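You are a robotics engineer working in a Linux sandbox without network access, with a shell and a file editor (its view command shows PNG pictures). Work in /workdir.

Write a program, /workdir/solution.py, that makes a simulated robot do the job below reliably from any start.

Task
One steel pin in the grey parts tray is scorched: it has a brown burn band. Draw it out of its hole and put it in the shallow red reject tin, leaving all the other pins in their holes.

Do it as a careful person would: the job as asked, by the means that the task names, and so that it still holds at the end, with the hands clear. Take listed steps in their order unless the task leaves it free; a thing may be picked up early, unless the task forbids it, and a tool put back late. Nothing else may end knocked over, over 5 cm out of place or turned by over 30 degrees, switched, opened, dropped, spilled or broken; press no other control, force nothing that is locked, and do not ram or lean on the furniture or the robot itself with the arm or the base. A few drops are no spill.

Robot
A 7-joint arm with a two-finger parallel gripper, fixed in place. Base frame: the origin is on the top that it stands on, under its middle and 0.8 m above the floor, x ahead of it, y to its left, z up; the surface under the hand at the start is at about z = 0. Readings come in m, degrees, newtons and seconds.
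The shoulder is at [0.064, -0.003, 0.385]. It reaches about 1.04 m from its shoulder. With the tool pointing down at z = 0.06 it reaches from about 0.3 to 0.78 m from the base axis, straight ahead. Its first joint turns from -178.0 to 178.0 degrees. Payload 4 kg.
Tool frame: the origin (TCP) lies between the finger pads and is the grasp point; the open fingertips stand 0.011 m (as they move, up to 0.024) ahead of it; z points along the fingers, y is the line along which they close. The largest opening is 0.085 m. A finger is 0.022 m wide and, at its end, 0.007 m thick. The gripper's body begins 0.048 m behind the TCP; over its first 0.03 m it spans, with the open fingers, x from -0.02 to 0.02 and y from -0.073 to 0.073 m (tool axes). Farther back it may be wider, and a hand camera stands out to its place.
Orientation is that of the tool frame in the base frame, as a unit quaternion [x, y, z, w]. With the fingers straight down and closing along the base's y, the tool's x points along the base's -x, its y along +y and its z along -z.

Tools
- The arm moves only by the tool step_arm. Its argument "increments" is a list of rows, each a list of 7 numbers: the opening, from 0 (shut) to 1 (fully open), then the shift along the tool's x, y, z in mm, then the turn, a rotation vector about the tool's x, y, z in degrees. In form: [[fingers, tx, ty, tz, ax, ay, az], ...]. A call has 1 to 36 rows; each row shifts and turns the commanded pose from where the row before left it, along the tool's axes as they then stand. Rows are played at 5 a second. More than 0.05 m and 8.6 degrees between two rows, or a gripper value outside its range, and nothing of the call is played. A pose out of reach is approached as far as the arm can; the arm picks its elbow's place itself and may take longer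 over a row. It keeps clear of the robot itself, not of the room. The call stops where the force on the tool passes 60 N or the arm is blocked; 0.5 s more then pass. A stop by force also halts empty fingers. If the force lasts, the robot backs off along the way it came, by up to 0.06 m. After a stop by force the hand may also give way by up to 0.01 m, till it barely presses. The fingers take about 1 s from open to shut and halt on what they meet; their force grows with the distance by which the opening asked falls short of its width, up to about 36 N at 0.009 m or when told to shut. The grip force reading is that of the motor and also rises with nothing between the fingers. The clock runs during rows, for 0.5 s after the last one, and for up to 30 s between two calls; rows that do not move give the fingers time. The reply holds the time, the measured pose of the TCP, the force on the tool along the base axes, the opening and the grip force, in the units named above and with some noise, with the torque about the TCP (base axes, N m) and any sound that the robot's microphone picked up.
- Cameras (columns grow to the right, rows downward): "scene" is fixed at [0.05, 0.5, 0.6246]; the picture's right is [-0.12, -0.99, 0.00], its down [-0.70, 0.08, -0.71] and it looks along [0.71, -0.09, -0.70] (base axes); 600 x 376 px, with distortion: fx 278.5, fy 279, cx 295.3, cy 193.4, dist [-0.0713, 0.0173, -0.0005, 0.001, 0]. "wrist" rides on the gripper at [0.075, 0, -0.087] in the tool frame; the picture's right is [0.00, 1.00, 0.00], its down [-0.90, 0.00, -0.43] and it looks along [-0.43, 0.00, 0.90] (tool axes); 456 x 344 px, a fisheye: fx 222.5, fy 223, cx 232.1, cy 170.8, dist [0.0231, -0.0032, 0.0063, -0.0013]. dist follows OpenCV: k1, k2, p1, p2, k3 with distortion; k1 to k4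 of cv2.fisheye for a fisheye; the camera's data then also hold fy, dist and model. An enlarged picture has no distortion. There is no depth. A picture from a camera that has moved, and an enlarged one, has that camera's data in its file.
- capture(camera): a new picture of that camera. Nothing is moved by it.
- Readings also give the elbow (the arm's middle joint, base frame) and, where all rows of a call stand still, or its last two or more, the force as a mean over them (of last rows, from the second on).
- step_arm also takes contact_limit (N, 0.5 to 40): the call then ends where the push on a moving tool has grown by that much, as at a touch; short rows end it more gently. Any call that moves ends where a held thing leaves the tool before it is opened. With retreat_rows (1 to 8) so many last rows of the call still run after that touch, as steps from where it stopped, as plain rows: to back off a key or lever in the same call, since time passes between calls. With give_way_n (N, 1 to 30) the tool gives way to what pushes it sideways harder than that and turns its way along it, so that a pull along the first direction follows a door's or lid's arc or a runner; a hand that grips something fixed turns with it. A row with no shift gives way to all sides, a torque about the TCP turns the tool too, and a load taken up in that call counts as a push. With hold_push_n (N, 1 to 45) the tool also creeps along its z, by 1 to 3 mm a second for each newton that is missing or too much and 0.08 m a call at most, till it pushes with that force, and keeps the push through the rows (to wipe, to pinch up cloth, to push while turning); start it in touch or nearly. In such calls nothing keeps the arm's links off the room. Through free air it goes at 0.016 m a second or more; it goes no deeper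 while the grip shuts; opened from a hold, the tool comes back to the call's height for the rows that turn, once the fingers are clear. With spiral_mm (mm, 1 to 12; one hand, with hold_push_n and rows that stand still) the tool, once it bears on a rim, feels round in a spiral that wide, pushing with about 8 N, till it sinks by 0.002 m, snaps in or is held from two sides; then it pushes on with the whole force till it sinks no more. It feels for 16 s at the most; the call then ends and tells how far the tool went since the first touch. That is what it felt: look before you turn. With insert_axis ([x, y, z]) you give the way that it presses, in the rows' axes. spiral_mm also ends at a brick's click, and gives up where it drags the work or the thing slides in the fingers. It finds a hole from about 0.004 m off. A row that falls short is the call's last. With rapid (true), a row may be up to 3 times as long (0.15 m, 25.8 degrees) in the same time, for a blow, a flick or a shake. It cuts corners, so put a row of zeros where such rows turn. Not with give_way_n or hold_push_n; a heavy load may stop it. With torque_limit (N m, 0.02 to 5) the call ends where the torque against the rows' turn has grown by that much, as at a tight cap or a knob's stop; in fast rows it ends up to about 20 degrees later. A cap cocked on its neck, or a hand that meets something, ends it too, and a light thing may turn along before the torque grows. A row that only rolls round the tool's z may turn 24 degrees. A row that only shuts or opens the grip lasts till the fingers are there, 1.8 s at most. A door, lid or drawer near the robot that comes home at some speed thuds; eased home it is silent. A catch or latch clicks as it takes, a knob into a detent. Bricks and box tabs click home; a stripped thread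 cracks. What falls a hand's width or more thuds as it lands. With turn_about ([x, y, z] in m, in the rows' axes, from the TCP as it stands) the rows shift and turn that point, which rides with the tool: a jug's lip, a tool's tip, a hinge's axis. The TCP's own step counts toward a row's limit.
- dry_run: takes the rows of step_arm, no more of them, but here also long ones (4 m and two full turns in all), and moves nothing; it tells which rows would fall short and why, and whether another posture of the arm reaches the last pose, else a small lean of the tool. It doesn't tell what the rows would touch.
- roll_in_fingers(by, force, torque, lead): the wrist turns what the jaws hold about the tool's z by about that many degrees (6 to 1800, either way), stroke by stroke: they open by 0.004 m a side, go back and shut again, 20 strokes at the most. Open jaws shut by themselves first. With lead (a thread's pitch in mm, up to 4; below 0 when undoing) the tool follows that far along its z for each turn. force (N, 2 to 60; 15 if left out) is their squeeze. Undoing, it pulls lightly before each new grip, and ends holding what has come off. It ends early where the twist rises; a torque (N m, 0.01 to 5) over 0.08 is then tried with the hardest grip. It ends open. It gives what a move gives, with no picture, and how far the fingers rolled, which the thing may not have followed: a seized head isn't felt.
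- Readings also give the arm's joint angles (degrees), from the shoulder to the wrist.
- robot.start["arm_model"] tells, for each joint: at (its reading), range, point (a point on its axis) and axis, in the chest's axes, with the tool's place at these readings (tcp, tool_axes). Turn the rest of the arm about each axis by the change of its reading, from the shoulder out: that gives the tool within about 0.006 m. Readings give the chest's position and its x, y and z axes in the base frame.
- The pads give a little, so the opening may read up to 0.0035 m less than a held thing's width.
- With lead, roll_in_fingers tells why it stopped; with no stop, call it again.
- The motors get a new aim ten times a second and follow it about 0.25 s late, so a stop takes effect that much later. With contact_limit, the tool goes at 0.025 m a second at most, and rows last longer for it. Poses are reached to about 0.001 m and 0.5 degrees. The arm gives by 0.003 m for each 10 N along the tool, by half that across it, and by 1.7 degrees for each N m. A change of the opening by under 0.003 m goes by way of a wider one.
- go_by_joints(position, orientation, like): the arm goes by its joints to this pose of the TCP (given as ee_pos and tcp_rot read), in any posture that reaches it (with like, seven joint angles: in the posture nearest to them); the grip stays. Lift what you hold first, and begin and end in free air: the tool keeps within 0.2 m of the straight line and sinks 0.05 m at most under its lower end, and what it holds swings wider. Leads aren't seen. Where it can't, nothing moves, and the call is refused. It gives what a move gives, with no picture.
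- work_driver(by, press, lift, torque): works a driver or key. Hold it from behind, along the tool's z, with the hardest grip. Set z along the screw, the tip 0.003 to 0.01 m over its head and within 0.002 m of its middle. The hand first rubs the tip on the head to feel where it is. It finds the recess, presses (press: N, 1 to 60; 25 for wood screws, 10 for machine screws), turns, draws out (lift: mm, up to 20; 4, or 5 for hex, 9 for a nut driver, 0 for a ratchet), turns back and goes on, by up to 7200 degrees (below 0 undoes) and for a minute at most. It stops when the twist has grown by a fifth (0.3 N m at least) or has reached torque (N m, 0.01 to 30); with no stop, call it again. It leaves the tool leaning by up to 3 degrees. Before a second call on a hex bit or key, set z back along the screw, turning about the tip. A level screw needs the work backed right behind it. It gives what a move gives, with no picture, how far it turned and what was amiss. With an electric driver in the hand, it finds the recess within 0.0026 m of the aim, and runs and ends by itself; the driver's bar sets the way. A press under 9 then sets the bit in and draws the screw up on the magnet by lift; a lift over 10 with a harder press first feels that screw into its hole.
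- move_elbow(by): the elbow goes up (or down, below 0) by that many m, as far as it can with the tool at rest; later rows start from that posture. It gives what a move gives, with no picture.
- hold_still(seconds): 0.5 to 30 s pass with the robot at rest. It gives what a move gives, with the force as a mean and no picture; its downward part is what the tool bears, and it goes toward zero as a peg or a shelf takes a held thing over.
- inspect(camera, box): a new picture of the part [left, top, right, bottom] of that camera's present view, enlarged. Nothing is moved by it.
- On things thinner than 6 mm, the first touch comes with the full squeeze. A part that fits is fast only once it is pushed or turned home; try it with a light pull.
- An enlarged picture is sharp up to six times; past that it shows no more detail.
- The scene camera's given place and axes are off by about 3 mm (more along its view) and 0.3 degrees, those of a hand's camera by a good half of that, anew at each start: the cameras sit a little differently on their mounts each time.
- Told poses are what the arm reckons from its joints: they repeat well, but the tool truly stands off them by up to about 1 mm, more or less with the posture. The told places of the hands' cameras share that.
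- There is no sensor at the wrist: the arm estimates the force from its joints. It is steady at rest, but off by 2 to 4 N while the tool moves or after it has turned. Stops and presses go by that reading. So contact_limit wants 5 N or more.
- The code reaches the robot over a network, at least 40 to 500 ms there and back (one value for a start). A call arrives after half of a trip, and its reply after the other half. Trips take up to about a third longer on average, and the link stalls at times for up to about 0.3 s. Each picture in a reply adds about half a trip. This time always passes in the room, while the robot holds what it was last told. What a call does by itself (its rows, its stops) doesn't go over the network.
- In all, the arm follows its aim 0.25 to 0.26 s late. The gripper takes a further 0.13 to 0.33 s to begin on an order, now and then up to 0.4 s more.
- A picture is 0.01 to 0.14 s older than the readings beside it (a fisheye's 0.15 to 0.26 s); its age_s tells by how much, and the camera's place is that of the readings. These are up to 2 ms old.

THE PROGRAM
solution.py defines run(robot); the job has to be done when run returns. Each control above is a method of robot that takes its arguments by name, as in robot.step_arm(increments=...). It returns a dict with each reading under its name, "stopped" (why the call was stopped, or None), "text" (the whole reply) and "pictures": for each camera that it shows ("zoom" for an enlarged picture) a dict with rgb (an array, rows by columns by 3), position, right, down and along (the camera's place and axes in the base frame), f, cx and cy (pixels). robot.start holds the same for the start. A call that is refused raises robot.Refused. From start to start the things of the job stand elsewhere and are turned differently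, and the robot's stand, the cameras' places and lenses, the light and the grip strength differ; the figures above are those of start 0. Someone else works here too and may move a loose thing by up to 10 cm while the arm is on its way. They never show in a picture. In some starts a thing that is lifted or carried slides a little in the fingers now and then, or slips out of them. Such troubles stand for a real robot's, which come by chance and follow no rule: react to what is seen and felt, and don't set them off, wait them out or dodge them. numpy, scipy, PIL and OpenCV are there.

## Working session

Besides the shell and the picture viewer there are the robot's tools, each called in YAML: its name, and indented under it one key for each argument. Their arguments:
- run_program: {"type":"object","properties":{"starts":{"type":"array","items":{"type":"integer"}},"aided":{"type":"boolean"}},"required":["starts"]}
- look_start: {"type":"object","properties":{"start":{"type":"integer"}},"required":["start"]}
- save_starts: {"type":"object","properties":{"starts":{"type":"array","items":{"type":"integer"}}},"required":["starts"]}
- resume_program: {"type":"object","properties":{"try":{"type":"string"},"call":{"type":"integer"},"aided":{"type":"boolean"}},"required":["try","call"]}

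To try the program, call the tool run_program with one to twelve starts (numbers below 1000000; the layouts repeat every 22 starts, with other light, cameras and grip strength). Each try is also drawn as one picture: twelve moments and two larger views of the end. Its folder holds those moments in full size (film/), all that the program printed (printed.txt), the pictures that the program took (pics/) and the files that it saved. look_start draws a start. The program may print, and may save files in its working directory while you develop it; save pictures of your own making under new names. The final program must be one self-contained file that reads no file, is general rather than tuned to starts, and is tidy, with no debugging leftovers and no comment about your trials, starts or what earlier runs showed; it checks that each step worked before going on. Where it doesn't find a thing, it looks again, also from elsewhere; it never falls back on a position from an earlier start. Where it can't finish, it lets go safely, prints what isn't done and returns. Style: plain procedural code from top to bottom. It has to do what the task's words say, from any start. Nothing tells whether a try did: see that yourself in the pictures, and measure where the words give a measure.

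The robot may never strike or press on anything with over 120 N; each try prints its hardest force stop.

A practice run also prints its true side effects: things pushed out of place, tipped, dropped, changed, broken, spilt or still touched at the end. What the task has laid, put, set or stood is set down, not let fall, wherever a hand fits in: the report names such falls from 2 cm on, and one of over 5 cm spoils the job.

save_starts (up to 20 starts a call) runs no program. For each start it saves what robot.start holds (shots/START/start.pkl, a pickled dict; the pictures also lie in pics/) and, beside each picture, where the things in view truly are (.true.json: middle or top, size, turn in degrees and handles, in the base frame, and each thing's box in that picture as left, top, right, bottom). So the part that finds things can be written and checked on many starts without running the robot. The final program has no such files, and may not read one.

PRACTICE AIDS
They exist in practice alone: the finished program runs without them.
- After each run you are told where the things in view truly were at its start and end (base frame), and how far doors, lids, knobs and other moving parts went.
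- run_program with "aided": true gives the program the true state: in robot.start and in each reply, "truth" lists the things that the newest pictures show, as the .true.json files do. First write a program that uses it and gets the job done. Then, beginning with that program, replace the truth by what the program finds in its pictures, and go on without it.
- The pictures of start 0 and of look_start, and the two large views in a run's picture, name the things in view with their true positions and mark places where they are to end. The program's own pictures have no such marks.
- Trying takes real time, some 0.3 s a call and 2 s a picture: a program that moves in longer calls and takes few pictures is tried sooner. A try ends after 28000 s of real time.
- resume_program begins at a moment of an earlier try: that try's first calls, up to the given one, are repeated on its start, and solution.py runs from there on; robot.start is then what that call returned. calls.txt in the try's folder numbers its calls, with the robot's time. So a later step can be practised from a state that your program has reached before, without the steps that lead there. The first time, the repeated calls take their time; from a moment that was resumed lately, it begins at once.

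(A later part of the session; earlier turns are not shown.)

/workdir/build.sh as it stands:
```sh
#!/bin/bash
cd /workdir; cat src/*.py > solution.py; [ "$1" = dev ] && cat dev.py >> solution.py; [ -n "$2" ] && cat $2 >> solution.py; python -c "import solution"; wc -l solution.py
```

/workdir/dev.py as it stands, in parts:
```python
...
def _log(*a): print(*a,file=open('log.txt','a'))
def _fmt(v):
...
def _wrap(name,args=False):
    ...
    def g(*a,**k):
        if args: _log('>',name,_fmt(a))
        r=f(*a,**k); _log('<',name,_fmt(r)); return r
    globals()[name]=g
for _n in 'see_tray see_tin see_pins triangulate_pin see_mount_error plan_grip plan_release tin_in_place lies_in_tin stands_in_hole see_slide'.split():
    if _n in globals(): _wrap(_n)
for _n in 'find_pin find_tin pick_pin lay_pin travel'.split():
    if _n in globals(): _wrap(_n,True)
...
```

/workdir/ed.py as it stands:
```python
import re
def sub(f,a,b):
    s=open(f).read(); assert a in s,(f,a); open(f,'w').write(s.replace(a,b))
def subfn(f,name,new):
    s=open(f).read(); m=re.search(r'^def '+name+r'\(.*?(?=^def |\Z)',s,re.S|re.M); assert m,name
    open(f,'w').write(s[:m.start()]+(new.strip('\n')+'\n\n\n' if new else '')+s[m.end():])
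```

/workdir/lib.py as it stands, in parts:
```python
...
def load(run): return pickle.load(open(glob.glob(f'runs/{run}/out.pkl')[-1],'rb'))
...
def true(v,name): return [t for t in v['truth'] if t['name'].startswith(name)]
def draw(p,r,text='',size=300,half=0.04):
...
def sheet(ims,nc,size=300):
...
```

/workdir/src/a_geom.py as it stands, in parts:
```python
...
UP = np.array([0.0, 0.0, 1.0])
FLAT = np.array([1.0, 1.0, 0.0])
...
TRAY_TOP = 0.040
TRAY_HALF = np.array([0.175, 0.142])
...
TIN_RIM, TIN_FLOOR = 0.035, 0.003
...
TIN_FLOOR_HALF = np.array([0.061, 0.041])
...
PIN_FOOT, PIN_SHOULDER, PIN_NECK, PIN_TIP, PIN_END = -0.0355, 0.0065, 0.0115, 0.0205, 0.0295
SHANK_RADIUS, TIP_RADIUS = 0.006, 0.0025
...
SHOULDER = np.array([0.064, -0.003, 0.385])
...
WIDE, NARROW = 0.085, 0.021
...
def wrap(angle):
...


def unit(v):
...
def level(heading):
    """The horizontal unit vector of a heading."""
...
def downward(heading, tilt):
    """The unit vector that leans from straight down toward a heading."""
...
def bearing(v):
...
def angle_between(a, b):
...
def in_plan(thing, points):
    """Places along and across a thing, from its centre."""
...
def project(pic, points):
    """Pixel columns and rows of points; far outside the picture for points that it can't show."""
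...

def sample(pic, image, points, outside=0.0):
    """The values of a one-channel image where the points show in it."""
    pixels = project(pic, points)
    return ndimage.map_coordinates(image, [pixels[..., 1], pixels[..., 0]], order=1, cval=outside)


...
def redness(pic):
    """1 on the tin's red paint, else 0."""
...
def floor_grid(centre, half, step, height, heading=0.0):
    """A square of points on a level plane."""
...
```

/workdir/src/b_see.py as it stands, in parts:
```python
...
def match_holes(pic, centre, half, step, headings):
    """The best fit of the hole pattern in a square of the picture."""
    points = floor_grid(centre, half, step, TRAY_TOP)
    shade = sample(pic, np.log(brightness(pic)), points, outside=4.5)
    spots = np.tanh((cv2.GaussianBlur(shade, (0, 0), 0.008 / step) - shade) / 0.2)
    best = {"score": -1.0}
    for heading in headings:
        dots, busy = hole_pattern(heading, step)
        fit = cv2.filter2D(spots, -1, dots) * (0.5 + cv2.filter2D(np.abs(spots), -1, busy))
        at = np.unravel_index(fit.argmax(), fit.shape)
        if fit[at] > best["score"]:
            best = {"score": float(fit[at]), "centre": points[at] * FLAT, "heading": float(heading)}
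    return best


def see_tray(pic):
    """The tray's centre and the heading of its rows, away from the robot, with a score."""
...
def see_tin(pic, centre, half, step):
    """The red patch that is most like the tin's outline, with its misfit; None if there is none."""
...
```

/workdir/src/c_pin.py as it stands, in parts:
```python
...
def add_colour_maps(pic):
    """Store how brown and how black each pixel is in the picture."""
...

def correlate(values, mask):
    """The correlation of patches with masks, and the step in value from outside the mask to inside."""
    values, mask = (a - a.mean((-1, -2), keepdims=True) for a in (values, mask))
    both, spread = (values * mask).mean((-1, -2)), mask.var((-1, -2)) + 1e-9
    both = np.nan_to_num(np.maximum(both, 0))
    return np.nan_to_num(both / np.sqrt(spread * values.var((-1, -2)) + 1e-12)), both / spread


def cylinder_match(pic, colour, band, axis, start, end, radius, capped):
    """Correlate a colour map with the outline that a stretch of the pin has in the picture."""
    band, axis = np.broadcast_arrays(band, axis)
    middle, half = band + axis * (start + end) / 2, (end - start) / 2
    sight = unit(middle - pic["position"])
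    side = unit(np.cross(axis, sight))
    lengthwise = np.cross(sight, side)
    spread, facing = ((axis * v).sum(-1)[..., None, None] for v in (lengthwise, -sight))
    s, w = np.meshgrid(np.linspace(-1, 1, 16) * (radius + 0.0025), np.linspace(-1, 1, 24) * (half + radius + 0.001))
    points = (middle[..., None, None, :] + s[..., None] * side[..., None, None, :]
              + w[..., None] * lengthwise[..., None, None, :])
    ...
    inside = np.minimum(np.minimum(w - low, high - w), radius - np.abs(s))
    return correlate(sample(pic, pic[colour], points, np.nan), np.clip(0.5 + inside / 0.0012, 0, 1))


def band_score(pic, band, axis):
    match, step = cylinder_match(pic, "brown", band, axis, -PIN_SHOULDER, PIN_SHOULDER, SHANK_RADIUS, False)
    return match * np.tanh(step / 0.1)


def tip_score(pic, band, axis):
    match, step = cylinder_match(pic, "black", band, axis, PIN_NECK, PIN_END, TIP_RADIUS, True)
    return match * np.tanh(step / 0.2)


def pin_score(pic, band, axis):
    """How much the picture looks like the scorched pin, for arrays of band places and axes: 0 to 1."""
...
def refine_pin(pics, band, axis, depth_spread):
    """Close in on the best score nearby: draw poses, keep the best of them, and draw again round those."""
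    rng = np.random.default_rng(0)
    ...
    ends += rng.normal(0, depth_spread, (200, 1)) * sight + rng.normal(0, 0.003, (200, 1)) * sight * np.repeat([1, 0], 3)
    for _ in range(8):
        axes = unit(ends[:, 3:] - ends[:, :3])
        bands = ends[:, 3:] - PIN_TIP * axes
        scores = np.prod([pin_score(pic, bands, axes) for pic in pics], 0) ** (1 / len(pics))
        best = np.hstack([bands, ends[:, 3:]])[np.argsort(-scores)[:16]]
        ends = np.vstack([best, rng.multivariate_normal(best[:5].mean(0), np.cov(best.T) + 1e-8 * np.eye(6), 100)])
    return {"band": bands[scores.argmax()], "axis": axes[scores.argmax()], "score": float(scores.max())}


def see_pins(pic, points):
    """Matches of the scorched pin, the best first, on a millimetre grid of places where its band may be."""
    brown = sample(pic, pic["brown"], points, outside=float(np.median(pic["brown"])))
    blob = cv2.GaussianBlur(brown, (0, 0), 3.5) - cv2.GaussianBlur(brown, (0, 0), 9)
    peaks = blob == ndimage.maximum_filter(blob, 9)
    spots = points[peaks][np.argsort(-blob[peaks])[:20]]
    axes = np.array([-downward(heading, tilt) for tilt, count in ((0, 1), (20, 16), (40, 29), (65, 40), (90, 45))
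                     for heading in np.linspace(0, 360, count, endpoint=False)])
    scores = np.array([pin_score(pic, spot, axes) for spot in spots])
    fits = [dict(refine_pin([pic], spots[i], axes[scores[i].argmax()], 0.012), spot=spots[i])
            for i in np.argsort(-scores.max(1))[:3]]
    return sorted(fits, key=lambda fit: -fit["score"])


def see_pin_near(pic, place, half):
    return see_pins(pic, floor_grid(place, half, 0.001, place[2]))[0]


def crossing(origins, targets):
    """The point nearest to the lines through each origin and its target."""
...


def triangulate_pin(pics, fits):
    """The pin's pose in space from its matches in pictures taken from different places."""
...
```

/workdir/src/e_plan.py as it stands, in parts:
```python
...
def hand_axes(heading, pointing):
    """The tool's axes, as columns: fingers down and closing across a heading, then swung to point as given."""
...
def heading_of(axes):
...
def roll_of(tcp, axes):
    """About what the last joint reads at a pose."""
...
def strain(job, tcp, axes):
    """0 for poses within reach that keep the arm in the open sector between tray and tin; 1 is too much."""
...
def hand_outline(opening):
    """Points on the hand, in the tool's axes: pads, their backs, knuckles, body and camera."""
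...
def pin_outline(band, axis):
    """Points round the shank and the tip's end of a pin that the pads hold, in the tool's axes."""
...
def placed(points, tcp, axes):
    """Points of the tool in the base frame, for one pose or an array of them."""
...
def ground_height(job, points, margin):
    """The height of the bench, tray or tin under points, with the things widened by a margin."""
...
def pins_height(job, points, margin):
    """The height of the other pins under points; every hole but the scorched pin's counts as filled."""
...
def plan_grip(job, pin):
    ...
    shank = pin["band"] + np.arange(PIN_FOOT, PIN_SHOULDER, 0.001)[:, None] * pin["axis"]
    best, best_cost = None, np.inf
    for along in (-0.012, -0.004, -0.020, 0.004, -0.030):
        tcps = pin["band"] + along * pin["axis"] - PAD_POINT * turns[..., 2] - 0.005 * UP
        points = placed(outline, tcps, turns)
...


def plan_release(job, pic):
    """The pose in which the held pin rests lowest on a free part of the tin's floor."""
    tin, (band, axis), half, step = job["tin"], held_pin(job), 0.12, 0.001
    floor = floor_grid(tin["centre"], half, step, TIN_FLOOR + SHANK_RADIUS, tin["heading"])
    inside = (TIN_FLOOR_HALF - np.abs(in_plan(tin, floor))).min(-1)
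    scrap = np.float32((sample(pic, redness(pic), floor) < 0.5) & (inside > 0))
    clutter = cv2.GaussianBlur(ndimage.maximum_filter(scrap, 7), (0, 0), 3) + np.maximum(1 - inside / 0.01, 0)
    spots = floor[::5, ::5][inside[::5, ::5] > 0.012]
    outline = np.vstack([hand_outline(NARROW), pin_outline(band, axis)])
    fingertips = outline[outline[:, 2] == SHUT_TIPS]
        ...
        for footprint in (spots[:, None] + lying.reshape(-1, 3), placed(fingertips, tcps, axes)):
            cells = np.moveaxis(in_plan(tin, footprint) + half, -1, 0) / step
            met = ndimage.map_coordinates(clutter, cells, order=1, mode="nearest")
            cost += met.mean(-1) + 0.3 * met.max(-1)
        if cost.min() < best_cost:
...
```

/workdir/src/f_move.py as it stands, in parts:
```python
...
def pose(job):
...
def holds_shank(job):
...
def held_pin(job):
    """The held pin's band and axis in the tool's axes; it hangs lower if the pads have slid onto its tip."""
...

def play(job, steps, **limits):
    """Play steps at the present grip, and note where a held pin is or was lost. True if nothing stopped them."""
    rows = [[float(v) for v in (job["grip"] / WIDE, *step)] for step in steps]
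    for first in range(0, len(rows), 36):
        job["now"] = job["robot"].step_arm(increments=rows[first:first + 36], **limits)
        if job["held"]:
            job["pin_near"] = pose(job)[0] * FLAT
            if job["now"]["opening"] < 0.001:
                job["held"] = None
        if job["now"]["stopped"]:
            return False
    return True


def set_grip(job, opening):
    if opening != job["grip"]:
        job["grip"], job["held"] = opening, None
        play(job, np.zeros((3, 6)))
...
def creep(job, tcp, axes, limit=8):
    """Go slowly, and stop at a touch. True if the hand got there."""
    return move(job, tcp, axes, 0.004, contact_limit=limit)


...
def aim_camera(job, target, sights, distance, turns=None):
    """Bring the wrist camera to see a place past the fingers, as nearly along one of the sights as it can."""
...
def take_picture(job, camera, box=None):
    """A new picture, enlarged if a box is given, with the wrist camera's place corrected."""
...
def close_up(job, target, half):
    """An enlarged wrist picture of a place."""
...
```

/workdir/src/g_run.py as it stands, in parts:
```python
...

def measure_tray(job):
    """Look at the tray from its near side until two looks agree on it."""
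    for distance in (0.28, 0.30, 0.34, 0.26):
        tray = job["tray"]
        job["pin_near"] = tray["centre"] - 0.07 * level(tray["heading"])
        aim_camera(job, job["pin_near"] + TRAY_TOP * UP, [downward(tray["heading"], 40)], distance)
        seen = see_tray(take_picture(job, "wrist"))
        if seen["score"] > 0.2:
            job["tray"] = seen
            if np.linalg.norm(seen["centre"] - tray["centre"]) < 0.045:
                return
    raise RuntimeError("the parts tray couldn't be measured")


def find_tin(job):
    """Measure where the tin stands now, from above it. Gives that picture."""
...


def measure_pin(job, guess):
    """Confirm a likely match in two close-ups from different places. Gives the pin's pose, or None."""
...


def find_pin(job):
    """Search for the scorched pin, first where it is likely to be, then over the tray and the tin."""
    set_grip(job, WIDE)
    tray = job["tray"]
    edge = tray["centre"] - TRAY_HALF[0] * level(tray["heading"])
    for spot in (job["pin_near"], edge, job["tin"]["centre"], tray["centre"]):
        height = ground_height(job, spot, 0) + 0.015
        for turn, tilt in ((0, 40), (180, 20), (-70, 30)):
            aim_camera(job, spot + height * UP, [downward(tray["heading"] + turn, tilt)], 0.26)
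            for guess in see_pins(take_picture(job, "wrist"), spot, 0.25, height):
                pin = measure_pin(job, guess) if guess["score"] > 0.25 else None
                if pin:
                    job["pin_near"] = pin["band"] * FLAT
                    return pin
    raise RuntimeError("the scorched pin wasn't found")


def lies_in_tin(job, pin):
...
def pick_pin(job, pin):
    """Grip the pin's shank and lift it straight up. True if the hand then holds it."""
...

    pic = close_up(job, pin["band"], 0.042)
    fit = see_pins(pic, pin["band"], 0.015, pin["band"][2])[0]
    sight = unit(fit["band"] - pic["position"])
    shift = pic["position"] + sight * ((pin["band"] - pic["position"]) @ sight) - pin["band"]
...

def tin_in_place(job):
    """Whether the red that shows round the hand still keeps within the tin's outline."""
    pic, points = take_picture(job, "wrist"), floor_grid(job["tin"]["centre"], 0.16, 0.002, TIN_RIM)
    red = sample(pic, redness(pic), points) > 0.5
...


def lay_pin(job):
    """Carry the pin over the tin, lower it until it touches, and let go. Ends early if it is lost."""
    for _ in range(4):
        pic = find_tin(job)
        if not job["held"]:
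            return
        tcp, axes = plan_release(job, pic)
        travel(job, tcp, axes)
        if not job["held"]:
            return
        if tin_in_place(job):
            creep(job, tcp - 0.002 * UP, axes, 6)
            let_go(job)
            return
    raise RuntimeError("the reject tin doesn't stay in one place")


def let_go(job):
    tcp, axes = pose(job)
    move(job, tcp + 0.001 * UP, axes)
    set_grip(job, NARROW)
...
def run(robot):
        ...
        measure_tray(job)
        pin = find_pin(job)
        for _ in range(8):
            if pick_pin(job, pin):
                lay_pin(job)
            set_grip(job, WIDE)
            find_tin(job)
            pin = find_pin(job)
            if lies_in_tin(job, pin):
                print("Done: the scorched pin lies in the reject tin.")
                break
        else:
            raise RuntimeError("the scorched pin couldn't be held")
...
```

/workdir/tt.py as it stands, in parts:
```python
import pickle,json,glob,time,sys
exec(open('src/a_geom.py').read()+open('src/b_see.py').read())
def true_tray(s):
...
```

View /workdir/pics/a.png

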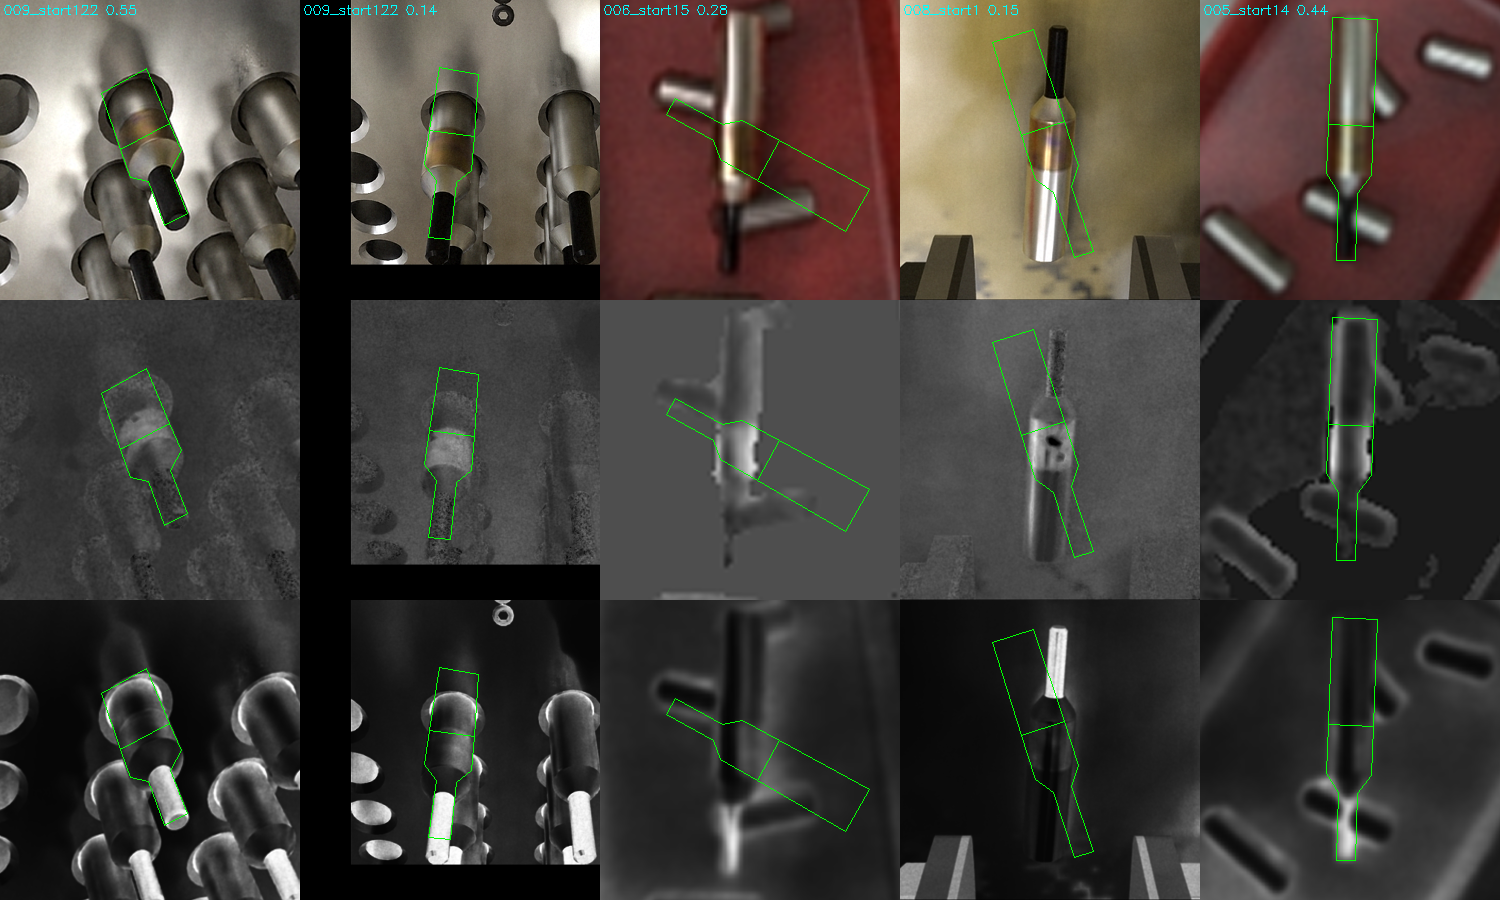

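```bash
cd /workdir && python - <<'E'
from ed import *
sub('src/c_pin.py','''    both = np.nan_to_num(np.maximum(both, 0))
    return np.nan_to_num(both / np.sqrt(spread * values.var((-1, -2)) + 1e-12)), both / spread
''','''    return both / np.sqrt(spread * values.var((-1, -2)) + 1e-12), both / spread
''')
sub('src/c_pin.py','both, spread = (values * mask).mean((-1, -2)), ','both, spread = np.maximum((values * mask).mean((-1, -2)), 0), ')
sub('src/c_pin.py','sample(pic, pic[colour], points, np.nan)','sample(pic, pic[colour], points, outside=0.15)')
subfn('src/c_pin.py','see_pins','''
def see_pins(pic, points):
    """Matches of the scorched pin, the best first, on a millimetre grid of places where its band may be."""
    brown = sample(pic, pic["brown"], points, outside=float(np.median(pic["brown"])))
    blob = cv2.GaussianBlur(brown, (0, 0), 3.5) - cv2.GaussianBlur(brown, (0, 0), 9)
    peaks = blob == ndimage.maximum_filter(blob, 9)
    spots = points[peaks][np.argsort(-blob[peaks])[:20]]
    axes = np.array([-downward(heading, tilt) for tilt, count in ((0, 1), (20, 16), (40, 29), (65, 40), (90, 45))
                     for heading in np.linspace(0, 360, count, endpoint=False)])
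    fits = []
    for spot in sorted(spots, key=lambda spot: -pin_score(pic, spot, axes).max())[:3]:
        bands = spot + 0.002 * np.vstack([0 * UP, level(np.arange(0, 360, 72))])
        scores = pin_score(pic, bands[:, None], axes)
        band, axis = np.unravel_index(scores.argmax(), scores.shape)
        fits.append(dict(refine_pin([pic], bands[band], axes[axis], 0.012), spot=spot))
    return sorted(fits, key=lambda fit: -fit["score"])
''')
sub('src/c_pin.py','def crossing(','''def see_slide(pic, band, axis):
    """How far along its axis the held pin's band is from where it should be; 0 if it can't be made out."""
    slides = np.arange(-0.03, 0.03, 0.001)
    scores = band_score(pic, band + np.outer(slides, axis), axis)
    return slides[scores.argmax()] if scores.max() > 0.3 else 0.0


def crossing(''')

sub('src/e_plan.py','''def plan_release(job, pic):''','''def plan_release(job):''')
sub('src/e_plan.py','''    tin, (band, axis), half, step = job["tin"], held_pin(job), 0.12, 0.001
    floor = floor_grid(tin["centre"], half, step, TIN_FLOOR + SHANK_RADIUS, tin["heading"])
    inside = (TIN_FLOOR_HALF - np.abs(in_plan(tin, floor))).min(-1)
    scrap = np.float32((sample(pic, redness(pic), floor) < 0.5) & (inside > 0))
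    clutter = cv2.GaussianBlur(ndimage.maximum_filter(scrap, 7), (0, 0), 3) + np.maximum(1 - inside / 0.01, 0)
    spots = floor[::5, ::5][inside[::5, ::5] > 0.012]
''','''    tin, (band, axis) = job["tin"], job["held"]
    spots = floor_grid(tin["centre"], 0.048, 0.004, TIN_FLOOR, tin["heading"])
    spots = spots[(np.abs(in_plan(tin, spots)) < TIN_FLOOR_HALF - 0.01).all(-1)]
''')
sub('src/e_plan.py','''            cells = np.moveaxis(in_plan(tin, footprint) + half, -1, 0) / step
            met = ndimage.map_coordinates(clutter, cells, order=1, mode="nearest")
''','''            cells = np.moveaxis(in_plan(tin, footprint), -1, 0) / 0.001 + len(tin["clutter"]) // 2
            met = ndimage.map_coordinates(tin["clutter"], cells, order=1, mode="nearest")
''')
sub('src/e_plan.py','''    best, best_cost = None, np.inf
    for axes in turns[strain(job, tin["centre"] + TIN_RIM * UP, turns) < 1]:
''','''    turns = turns[strain(job, tin["centre"] + TIN_RIM * UP, turns) < 1]
    slopes = np.abs(turns[:, 2] @ axis)
    best, best_cost = None, np.inf
    for axes in turns[slopes < slopes.min(initial=1) + 0.3]:
''')
open('src/b_see.py','a').write('''def see_clutter(pic, tin):
    """A millimetre map of the tin's floor: 0 where it is free, rising near its walls and the scrap in it."""
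    floor = floor_grid(tin["centre"], 0.1, 0.001, TIN_FLOOR + SHANK_RADIUS, tin["heading"])
    room = (TIN_FLOOR_HALF - np.abs(in_plan(tin, floor))).min(-1)
    r, g, _ = cv2.split(cv2.GaussianBlur(pic["rgb"].astype(np.float32), (0, 0), 0.7) + 4)
    tint = sample(pic, np.log(r / g), floor)
    scrap = np.float32((tint < 0.4 * np.median(tint[room > 0])) & (room > 0))
    return cv2.GaussianBlur(ndimage.maximum_filter(scrap, 7), (0, 0), 2.5) + np.maximum(1 - room / 0.008, 0)


''')

f='src/f_move.py'
subfn(f,'held_pin','')
subfn(f,'play','''
def play(job, steps, **limits):
    """Play steps at the present grip, and keep track of a held pin. True if nothing stopped them."""
    rows = [[float(v) for v in (job["grip"] / WIDE, *step)] for step in steps]
    for first in range(0, len(rows), 36):
        had_shank = holds_shank(job)
        job["now"] = job["robot"].step_arm(increments=rows[first:first + 36], **limits)
        if job["held"]:
            job["pin_near"], (band, axis) = pose(job)[0] * FLAT, job["held"]
            if job["now"]["opening"] < 0.001:
                job["held"] = None
            elif had_shank and not holds_shank(job):
                job["held"] = band - PIN_END * axis, axis
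        if job["now"]["stopped"]:
            return False
    return True
''')
subfn(f,'way_to','''
def way_to(job, tcp, axes, step, per_step=1):
    """Poses on a line from the present one, rolling the way round that the last joint allows."""
    here, turned = pose(job)
    joint = job["now"]["joint angles"][6]
    turn = (roll_of(tcp, axes) - joint - wrap(roll_of(here, turned) - joint)
            + wrap(bearing(tcp - SHOULDER) - bearing(here - SHOULDER)))
    swing = angle_between(turned[:, 2], axes[:, 2])
    count = int(max(np.linalg.norm(tcp - here) / step, (abs(turn) + 1.2 * swing) / 8)) + 1
    t = np.linspace(0, 1, count * per_step + 1)
    pointing = unit(turned[:, 2] + np.outer(t, axes[:, 2] - turned[:, 2]))
    return here + np.outer(t, tcp - here), hand_axes(heading_of(turned) + t * turn, pointing)


def follow(job, places, turns, **limits):
    """Go through poses, of which the first is the present one. True if the hand got to the last."""
    back = np.swapaxes(turns[:-1], 1, 2)
    shifts = (back @ np.diff(places, axis=0)[..., None])[..., 0]
    rolls = Rotation.from_matrix(back @ turns[1:]).as_rotvec(degrees=True)
    played = play(job, np.hstack([1000 * shifts, rolls]), **limits)
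    return played and np.linalg.norm(pose(job)[0] - places[-1]) < 0.004
''')
subfn(f,'move','''
def move(job, tcp, axes, step=0.015):
    return follow(job, *way_to(job, tcp, axes, step))
''')
sub(f,'return move(job, tcp, axes, 0.004, contact_limit=limit)','return follow(job, *way_to(job, tcp, axes, 0.004), contact_limit=limit)')
subfn(f,'travel','''
def clear_height(job, tcp, axes):
    """The lowest height, from a pose up, at which the hand and a held pin pass over the tray, pins and tin."""
    outline = hand_outline(job["now"]["opening"])
    if job["held"]:
        band, axis = job["held"]
        outline = np.vstack([outline, pin_outline(band - 0.01 * axis, axis)])
    points = placed(outline, tcp, axes)
    tops = np.maximum(pins_height(job, points, 0.005), ground_height(job, points, 0.015).clip(min=TIN_RIM))
    return tcp[..., 2] + np.maximum((tops + 0.007 - points[..., 2]).max(-1), 0)


def travel(job, tcp, axes):
    """Go to a pose, or as near above it as is clear. Ends early if a held pin is lost."""
    carrying = job["held"] is not None
    places, turns = way_to(job, tcp, axes, 0.015 if carrying else 0.025, per_step=6)
    heights, ticks = clear_height(job, places, turns), np.arange(len(places)) / 6
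    places, turns = places[::6], turns[::6]
    # Each row keeps the height that the way needs up to its neighbours, and ramps toward greater ones.
    places[:, 2] = (heights - 0.03 * np.maximum(np.abs(ticks[::6, None] - ticks) - 1, 0)).max(1)
    if places[0, 2] > pose(job)[0][2] + 0.002:
        arrived = move(job, places[0], turns[0])
    else:
        places[0], arrived = pose(job)[0], True
    if arrived and follow(job, places, turns) and places[-1, 2] > heights[-1] + 0.002:
        move(job, tcp * FLAT + heights[-1] * UP, axes)
    if job["now"]["stopped"] and (job["held"] or not carrying):
        raise RuntimeError(f"the arm was stopped on its way ({job['now']['stopped']})")
''')

f='src/g_run.py'
subfn(f,'measure_tray','''
def measure_tray(job):
    """Look at the tray from its near side until two looks agree on it."""
    for distance in (0.28, 0.30, 0.34, 0.26):
        centre, heading = job["tray"]["centre"], job["tray"]["heading"]
        aim_camera(job, centre - 0.07 * level(heading) + TRAY_TOP * UP, [downward(heading, 40)], distance)
        tray = see_tray(take_picture(job, "wrist"))
        if tray["score"] > 0.2:
            job["tray"], job["pin_near"] = tray, tray["centre"] - 0.1 * level(tray["heading"])
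            if np.linalg.norm(tray["centre"] - centre) < 0.045:
                return
    raise RuntimeError("the parts tray couldn't be measured")
''')
subfn(f,'find_tin','''
def measure_tin(job):
    """Look down on the tin to measure where it stands now and where its floor is free."""
    for distance in (0.22, 0.24, 0.3, 0.36, 0.26):
        centre = job["tin"]["centre"]
        heading = bearing(centre - 0.6 * job["tray"]["centre"])
        lead = 0.07 if job["held"] else 0.025
        aim_camera(job, centre - lead * level(heading) + TIN_RIM * UP, [downward(heading, 22)], distance)
        pic = take_picture(job, "wrist")
        tin = see_tin(pic, centre, 0.3, 0.001)
        if tin and tin["misfit"] < 0.007:
            job["tin"] = dict(tin, clutter=see_clutter(pic, tin))
            if np.linalg.norm(tin["centre"] - centre) < 0.03:
                return
        else:
            fits = [fit for fit in (tin, see_tin(take_picture(job, "scene"), centre, 0.3, 0.002)) if fit]
            job["tin"] = min(fits, key=lambda fit: fit["misfit"], default=job["tin"])
    raise RuntimeError("the reject tin couldn't be measured")
''')
subfn(f,'measure_pin','''
def measure_pin(job, spot):
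    """Confirm a likely match in two close-ups from different places. Gives the pin's pose, or None."""
    first = close_up(job, spot, 0.05)
    fit = see_pin_near(first, spot, 0.02)
    if fit["score"] < 0.35:
        return None
    sight = unit(spot - first["position"])
    side = unit(np.cross(fit["axis"], sight))
    aim_camera(job, spot, [sight + 0.42 * side, sight - 0.42 * side], 0.19, pose(job)[1][None])
    second = close_up(job, spot, 0.06)
    pin = triangulate_pin([first, second], [fit, see_pin_near(second, spot, 0.04)])
    apart = angle_between(pin["band"] - first["position"], pin["band"] - second["position"])
    return pin if pin["score"] > 0.38 and apart > 8 else None
''')
subfn(f,'find_pin','''
def find_pin(job):
    """Search for the scorched pin, first where it is likely to be, then round the tray and the tin."""
    tray = job["tray"]
    edge = tray["centre"] - TRAY_HALF[0] * level(tray["heading"])
    for place in (job["pin_near"], edge, job["tin"]["centre"], tray["centre"]):
        points = floor_grid(place, 0.25, 0.001, 0.015)
        points[..., 2] += cv2.blur(ground_height(job, points, 0), (25, 25))
        for turn, tilt in ((0, 45), (180, 20), (-70, 30)):
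            aim_camera(job, points[250, 250], [downward(tray["heading"] + turn, tilt)], 0.26)
            for guess in see_pins(take_picture(job, "wrist"), points):
                pin = measure_pin(job, guess["spot"]) if guess["score"] > 0.25 else None
                if pin:
                    job["pin_near"] = pin["band"] * FLAT
                    return pin
    raise RuntimeError("the scorched pin wasn't found")
''')
sub(f,'''    pic = close_up(job, pin["band"], 0.042)
    fit = see_pins(pic, pin["band"], 0.015, pin["band"][2])[0]
''','''    pic = close_up(job, pin["band"], 0.045)
    fit = see_pin_near(pic, pin["band"], 0.015)
''')
sub(f,'''def tin_in_place(job):
    """Whether the red that shows round the hand still keeps within the tin's outline."""
    pic, points = take_picture(job, "wrist"), floor_grid''','''def tin_in_place(job, pic):
    """Whether the red that shows round the hand still keeps within the tin's outline."""
    points = floor_grid''')
subfn(f,'lay_pin','''
def lay_pin(job):
    """Carry the pin over the tin, lower it until it touches, and let go. Ends early if it is lost."""
    for look in range(6):
        tcp, axes = plan_release(job)
        travel(job, tcp, axes)
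        if not job["held"]:
            return
        pic, (here, turned), (band, axis) = take_picture(job, "wrist"), pose(job), job["held"]
        slide = see_slide(pic, here + turned @ band, turned @ axis)
        job["held"] = band + slide * axis, axis
        if not tin_in_place(job, pic):
            measure_tin(job)
        elif abs(slide) < 0.005 or look > 2:
            creep(job, tcp - 0.001 * UP, axes, 6)
            let_go(job)
        if not job["held"]:
            return
    raise RuntimeError("the reject tin doesn't stay in one place")
''')
sub(f,'''        pin = find_pin(job)
        for _ in range(8):
            if pick_pin(job, pin):
                lay_pin(job)
            set_grip(job, WIDE)
            find_tin(job)
            pin = find_pin(job)
            if lies_in_tin(job, pin):
                print("Done: the scorched pin lies in the reject tin.")
                break
''','''        for _ in range(8):
            set_grip(job, WIDE)
            measure_tin(job)
            pin = find_pin(job)
            if lies_in_tin(job, pin):
                print("Done: the scorched pin lies in the reject tin.")
                break
            if pick_pin(job, pin):
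                lay_pin(job)
''')
sub('dev.py','find_tin','measure_tin')
sub('dev.py',"r=f(*a,**k); _log('<',name,_fmt(r)); return r","r=f(*a,**k)\n        if r is not None or name=='plan_grip': _log('<',name,_fmt(r) if name!='see_pins' else _fmt(r[0])+str([round(x['score'],2) for x in r[1:]]))\n        return r")
sub('dev.py',"lay_pin travel'","lay_pin'")
E
python tp.py | cut -c1-400
cat > hook_stir.py <<'E'
_run2=run
def run(robot):
    job = {"robot": robot, "now": robot.start, "grip": WIDE, "mount": np.zeros(3),"tray": None, "tin": None, "hole": None, "held": None, "pin_near": None}
    S=[t for t in robot.start['truth'] if 'stub' in t['name']]; tin=[t for t in robot.start['truth'] if 'tin' in t['name']][0]
    s=min(S,key=lambda t:np.linalg.norm(np.subtract(t['centre'],tin['centre']))); c=np.array(s['centre'])*FLAT
    h=s['yaw']+90
    if abs(wrap(h+180-bearing(c)))>90: h+=180
    R=hand_axes(h,-UP); set_grip(job,0.022); move(job,c+0.1*UP,R); creep(job,c+0.03*UP,R); set_grip(job,0); move(job,c+0.031*UP,hand_axes(h+60,-UP)); set_grip(job,0.018); move(job,c+0.15*UP,hand_axes(h+60,-UP))
E
./build.sh dev hook_stir.py
```

```text
over [58, 55, 63, 47, 46, 55, 45, 50, 45, 47, 48, 52, 63, 48, 48, 48, 44, 47, 53, 54] clutter [22, 23, 23]
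overz [53, 53, 66, 67, 53, 55, 55, 51, 54, 66, 51, 54, 68, 53, 55, 54, 55, 54, 54, 52] clutter [25, 25, 26]
near [68, 74, 64, 67, 71, 75, 70, 70, 70, 64, 72, 70, 71, 73, 73, 72, 72, 72, 71, 72] clutter [23, 23, 23]
pre [69, 74, 64, 68, 70, 76, 70, 71, 72, 64, 72, 69, 71, 75, 74, 71, 74, 72, 72, 71] clutter [22, 23, 26]
end [44, 71, 63, 69, 72, 64, 47, 65, 66, 72, 63] clutter [26, 27, 27]
endz [53, 70, 67, 62, 72, 60, 59, 68, 81, 75, 68] clutter [19, 20, 22]
extra [40] clutter [16]
fark [67, 57, 38, 56, 59, 67, 49, 61, 63, 62, -27, 44, 60, 66] clutter [37, 37, 45]
farzk [66, 76, 62, 75, 76, 85, 73, 56, 57, 62, 30, 60, 72, 83] clutter [19, 21, 25]
midk [72, 51, 46, 68, 56, 77, 64, 71, 72, 42, -14, 50, 57, 80] clutter [22, 23, 31]
midzk [68, 56, 45, 75, 57, 84, 70, 66, 71, 62, -14, 59, 64, 85] clutter [18, 20, 25]
prek [51, 77, 84, 51, 75, 71, 56, 69, 74, -18, 55, 68, 76, 54] clutter [26, 30, 51]
[60 3 1 2 t0/0] [62 -1 2 1 t0/0] [58 2 1 -1 t1/0] [61 3 1 -3 t1/0] [65 4 -0 -3 t1/0] [65 0 1 0 t2/0] [65 1 -1 -3 t0/0] [59 -1 0 -3 t1/0] [64 4 -3 -4 t0/0] [57 1 1 1 t1/0] [63 1 -1 -3 t1/0] [63 -0 -1 0 t1/0] [64 1 -1 -1 t1/0] [66 1 0 -1 t88/90] [62 1 1 -1 t3/0] [59 1 0 -1 t1/0] [53 2 -0 -0 t2/0] [65 3 -1 -3 t0/0] [70 -3 -3 6 t93/90] [63 -0 1 -1 t1/0] [62 -1 1 -0 t1/0] [82 -2 1 1 t91/90] [63 -1 -1 1
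862 solution.py
```

run_program:
  starts: [0]
  aided: true

```text
start 0: the program ran to its end; ended at 18 s after 7 calls; force stops 0; side effects: none; picture: runs/010_start0/film.png
truly, at the start (base frame, m): scorched pin middle [0.501, 0.614, 0.056], turned 57.0 degrees; reject tin middle [0.314, 0.505, 0.018], turned 26.0 degrees; pin rack middle [0.23, 0.315, 0.013], turned 0.0 degrees; broken pin stub middle [0.301, 0.49, 0.01], turned 6.0 degrees; broken pin stub middle [0.275, 0.497, 0.01], turned 40.0 degrees; broken pin stub middle [0.324, 0.517, 0.01], turned 32.0 degrees; broken pin stub middle [0.353, 0.512, 0.01], turned 17.0 degrees; steel pin middle [0.521, 0.614, 0.056], turned 94.0 degrees; steel pin middle [0.5, 0.646, 0.056], turned 47.0 degrees; steel pin middle [0.541, 0.615, 0.056], turned 131.0 degrees; steel pin middle [0.521, 0.646, 0.056], turned 84.0 degrees; steel pin middle [0.562, 0.615, 0.056], turned 168.0 degrees; steel pin middle [0.5, 0.678, 0.056], turned 37.0 degrees; steel pin middle [0.541, 0.647, 0.056], turned 121.0 degrees
truly, at the end (base frame, m): scorched pin middle [0.501, 0.614, 0.056], turned 57.0 degrees; reject tin middle [0.314, 0.505, 0.018], turned 26.0 degrees; broken pin stub middle [0.324, 0.515, 0.01], turned 92.0 degrees; broken pin stub middle [0.355, 0.513, 0.01], turned 16.0 degrees; broken pin stub middle [0.301, 0.49, 0.01], turned 6.0 degrees; broken pin stub middle [0.275, 0.497, 0.01], turned 40.0 degrees; steel pin middle [0.5, 0.646, 0.056], turned 47.0 degrees; steel pin middle [0.521, 0.614, 0.056], turned 94.0 degrees; steel pin middle [0.521, 0.646, 0.056], turned 84.0 degrees; steel pin middle [0.5, 0.678, 0.056], turned 37.0 degrees; steel pin middle [0.541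, 0.615, 0.056], turned 131.0 degrees; pin rack middle [0.23, 0.315, 0.013], turned 0.0 degrees; steel pin middle [0.541, 0.647, 0.056], turned 121.0 degrees; steel pin middle [0.52, 0.678, 0.056], turned 74.0 degrees; steel pin middle [0.562, 0.615, 0.056], turned 168.0 degrees; steel pin middle [0.54, 0.678, 0.056], turned 111.0 degrees
```

```bash
cd /workdir && sed -i 's/sample(pic, pic\[colour\], points, outside=0.15)/sample(pic, pic[colour], points)/' src/c_pin.py && cat > t.py <<'E'
from lib import *
R=[]
for f in sorted(glob.glob('runs/008_*/out.pkl')):
    o=pickle.load(open(f,'rb'))
    for k,v in o.items():
        if not (k[:-1] in('far','pre') and k[-1].isdigit()): continue
        P=np.array(true(v,'scor')[0]['centre']); p=add_colour_maps(v['pic']); pts=floor_grid(P,0.2,0.001,0.055 if P[2]>0.04 else 0.015)
        uv=project(p,P[None])[0]; q=dict(p); q['brown']=p['brown'].copy(); rad=int(0.013*p['f']/np.linalg.norm(P-p['position'])*1.3)
        cv2.circle(q['brown'],(int(uv[0]),int(uv[1])),rad,float(np.median(p['brown'])),-1)
        r=see_pins(q,pts)[0]; R.append((r['score'],draw(p,r,f"{f[5:-8]} {k} {r['score']:.2f}")))
R.sort(key=lambda a:-a[0]); sheet([a[1] for a in R[:5]],5)
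E
python t.py; ./build.sh dev
```

```text
854 solution.py
```

View /workdir/pics/a.png

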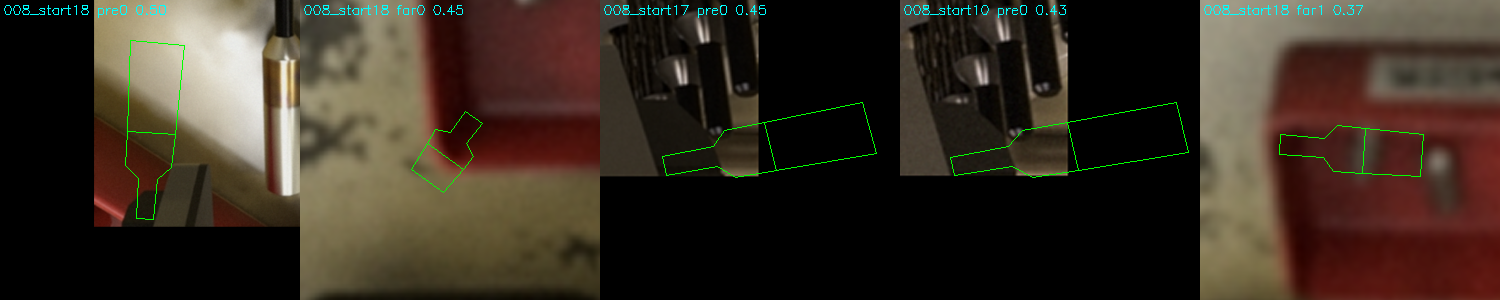

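```bash
cd /workdir && python - <<'E'
from ed import *
subfn('src/c_pin.py','correlate','''
def correlate(values, mask):
    """The correlation of patches with masks, and the least step in value from any side into the mask."""
    def mean(patches, weights):
        return (patches * weights).sum((-1, -2)) / (weights.sum((-1, -2)) + 1e-9)

    halves = [pair for k in (-1, -2) for pair in zip(np.split(values, 2, k), np.split(1 - mask, 2, k))]
    step = mean(values, mask) - np.max([mean(*half) for half in halves], 0)
    values, mask = (a - a.mean((-1, -2), keepdims=True) for a in (values, mask))
    match = (values * mask).mean((-1, -2)) / (values.std((-1, -2)) * mask.std((-1, -2)) + 1e-6)
    return match.clip(min=0), step.clip(min=0)
''')
sub('src/a_geom.py','''def sample(pic, image, points, outside=0.0):
    """The values of a one-channel image where the points show in it."""
    pixels = project(pic, points)
    return ndimage.map_coordinates(image, [pixels[..., 1], pixels[..., 0]], order=1, cval=outside)
''','''def sample(pic, image, points, **outside):
    """The values of a one-channel image where the points show in it."""
    pixels = project(pic, points)
    return ndimage.map_coordinates(image, [pixels[..., 1], pixels[..., 0]], order=1, **outside)
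''')
sub('src/b_see.py','outside=4.5','cval=4.5')
sub('src/c_pin.py','outside=float(','cval=float(')
sub('src/c_pin.py','sample(pic, pic[colour], points)','sample(pic, pic[colour], points, mode="nearest")')
sub('src/c_pin.py','np.tanh(step / 0.1)','np.tanh(step / 0.08)')
sub('src/c_pin.py','np.tanh(step / 0.2)','np.tanh((step / 0.15) ** 2)')
E
python t.py & python tp.py | cut -c1-700; ./build.sh dev
```

```text
over [61, 56, 63, 53, 48, 58, 46, 52, 48, 62, 51, 54, 66, 48, 50, 48, 46, 49, 64, 55] clutter [22, 22, 25]
overz [50, 56, 66, 68, 56, 58, 57, 54, 56, 66, 53, 55, 70, 55, 58, 56, 58, 58, 58, 55] clutter [26, 27, 27]
near [67, 75, 62, 67, 71, 76, 71, 71, 70, 63, 72, 71, 70, 74, 73, 73, 73, 74, 72, 73] clutter [24, 25, 25]
pre [67, 74, 62, 67, 71, 76, 70, 72, 72, 62, 72, 69, 71, 76, 75, 72, 74, 72, 72, 71] clutter [25, 25, 25]
end [45, 73, 62, 70, 74, 66, 48, 67, 68, 74, 65] clutter [25, 26, 27]
endz [54, 71, 66, 64, 73, 62, 60, 69, 81, 76, 68] clutter [22, 26, 43]
extra [42] clutter [13]
fark [67, 55, 39, 58, 60, 71, 47, 65, 66, 66, -18, 43, 60, 71] clutter [29, 32, 41]
farzk [64, 78, 63, 76, 77, 86, 73, 57, 58, 65, 25, 61, 71, 84] clutter [17, 18, 20]
midk [72, 46, 43, 69, 54, 80, 65, 74, 75, -22, -19, 50, 57, 82] clutter [22, 25, 27]
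midzk [67, 54, 44, 75, 58, 85, 71, 68, 72, 63, -7, 60, 63, 86] clutter [13, 14, 15]
prek [51, 78, 85, 50, 75, 73, 57, 70, 74, -15, 55, 68, 76, 57] clutter [19, 23, 41]
[60 3 1 1 t0/0] [64 -1 2 1 t1/0] [57 3 2 -1 t2/0] [61 3 1 -2 t2/0] [66 4 -0 -3 t1/0] [67 0 1 0 t2/0] [66 1 -1 -3 t1/0] [60 -2 0 -3 t1/0] [64 3 -3 -2 t2/0] [56 1 1 1 t1/0] [64 0 -1 -2 t1/0] [64 -0 -2 1 t1/0] [64 1 -1 -1 t0/0] [65 0 0 -1 t87/90] [64 2 1 -1 t4/0] [60 1 0 -0 t1/0] [52 2 -0 0 t2/0] [67 3 -1 -3 t0/0] [71 -2 -2 4 t92/90] [65 0 1 -1 t1/0] [63 -1 1 0 t1/0] [84 -2 1 1 t92/90] [65 -1 -1 1 t2/0] [71 0 0 -1 t90/90] [62 1 -1 -3 t90/90] [62 -2 -1 3 t92/90] [62 -1 -0 -0 t88/90] [65 -0 -1 1 t2/0] [0 4 3 -5 t164/90] [62 -0 -1 0 t1/0] [60 2 0 -4 t47/47] [65 1 -2 -0 t0/0] [64 1 -2 0 t2/0] [84 -1 -2 4 t95/90] 274.8478035926819
859 solution.py
```

View /workdir/pics/a.png

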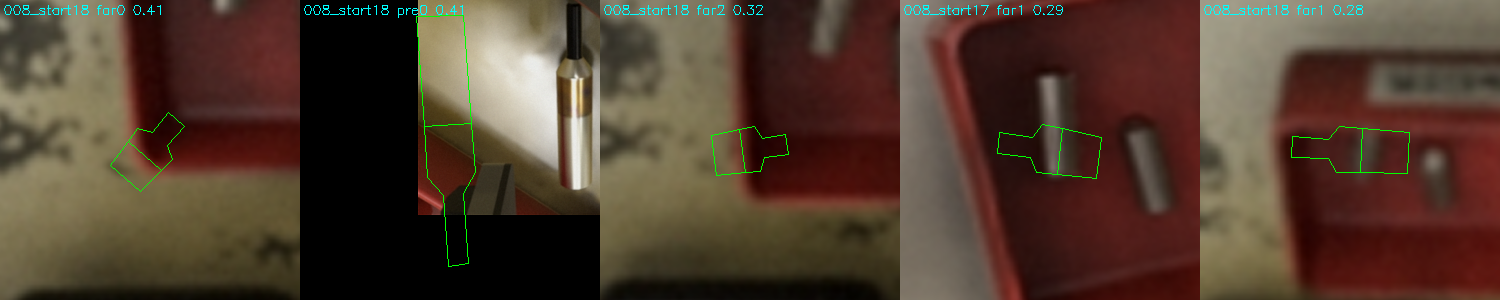

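```bash
cd /workdir && cat > t.py <<'E'
from lib import *
ims=[];b=[];c=[]
for run,k in(('008_start18','mid3'),('008_start18','pre3'),('008_start18','midz3'),('008_start2','farz0')):
    v=load(run)[k]; P=np.array(true(v,'scor')[0]['centre']); p=add_colour_maps(v['pic'])
    r=see_pin_near(p,P*FLAT+(0.055 if P[2]>0.04 else 0.01)*UP,0.02)
    print(r['score'],band_score(p,r['band'],r['axis']),tip_score(p,r['band'],r['axis']))
    ims.append(draw(p,r,f"{k} {r['score']:.2f}"))
    b.append(draw(dict(p,rgb=np.uint8(np.clip((p['brown']+0.1)/0.6,0,1)*255)[...,None].repeat(3,2)),r))
sheet(ims+b,4,250)
E
python t.py
```

```text
0.4376794100692311 0.5975364122815344 0.5365169937413057
0.43176413327212493 0.5614390464613157 0.5914089582062538
0.6347241062472212 0.6785900542537454 0.8748931278504607
0.15033312068134924 0.3127404571840565 0.23106874855016798
```

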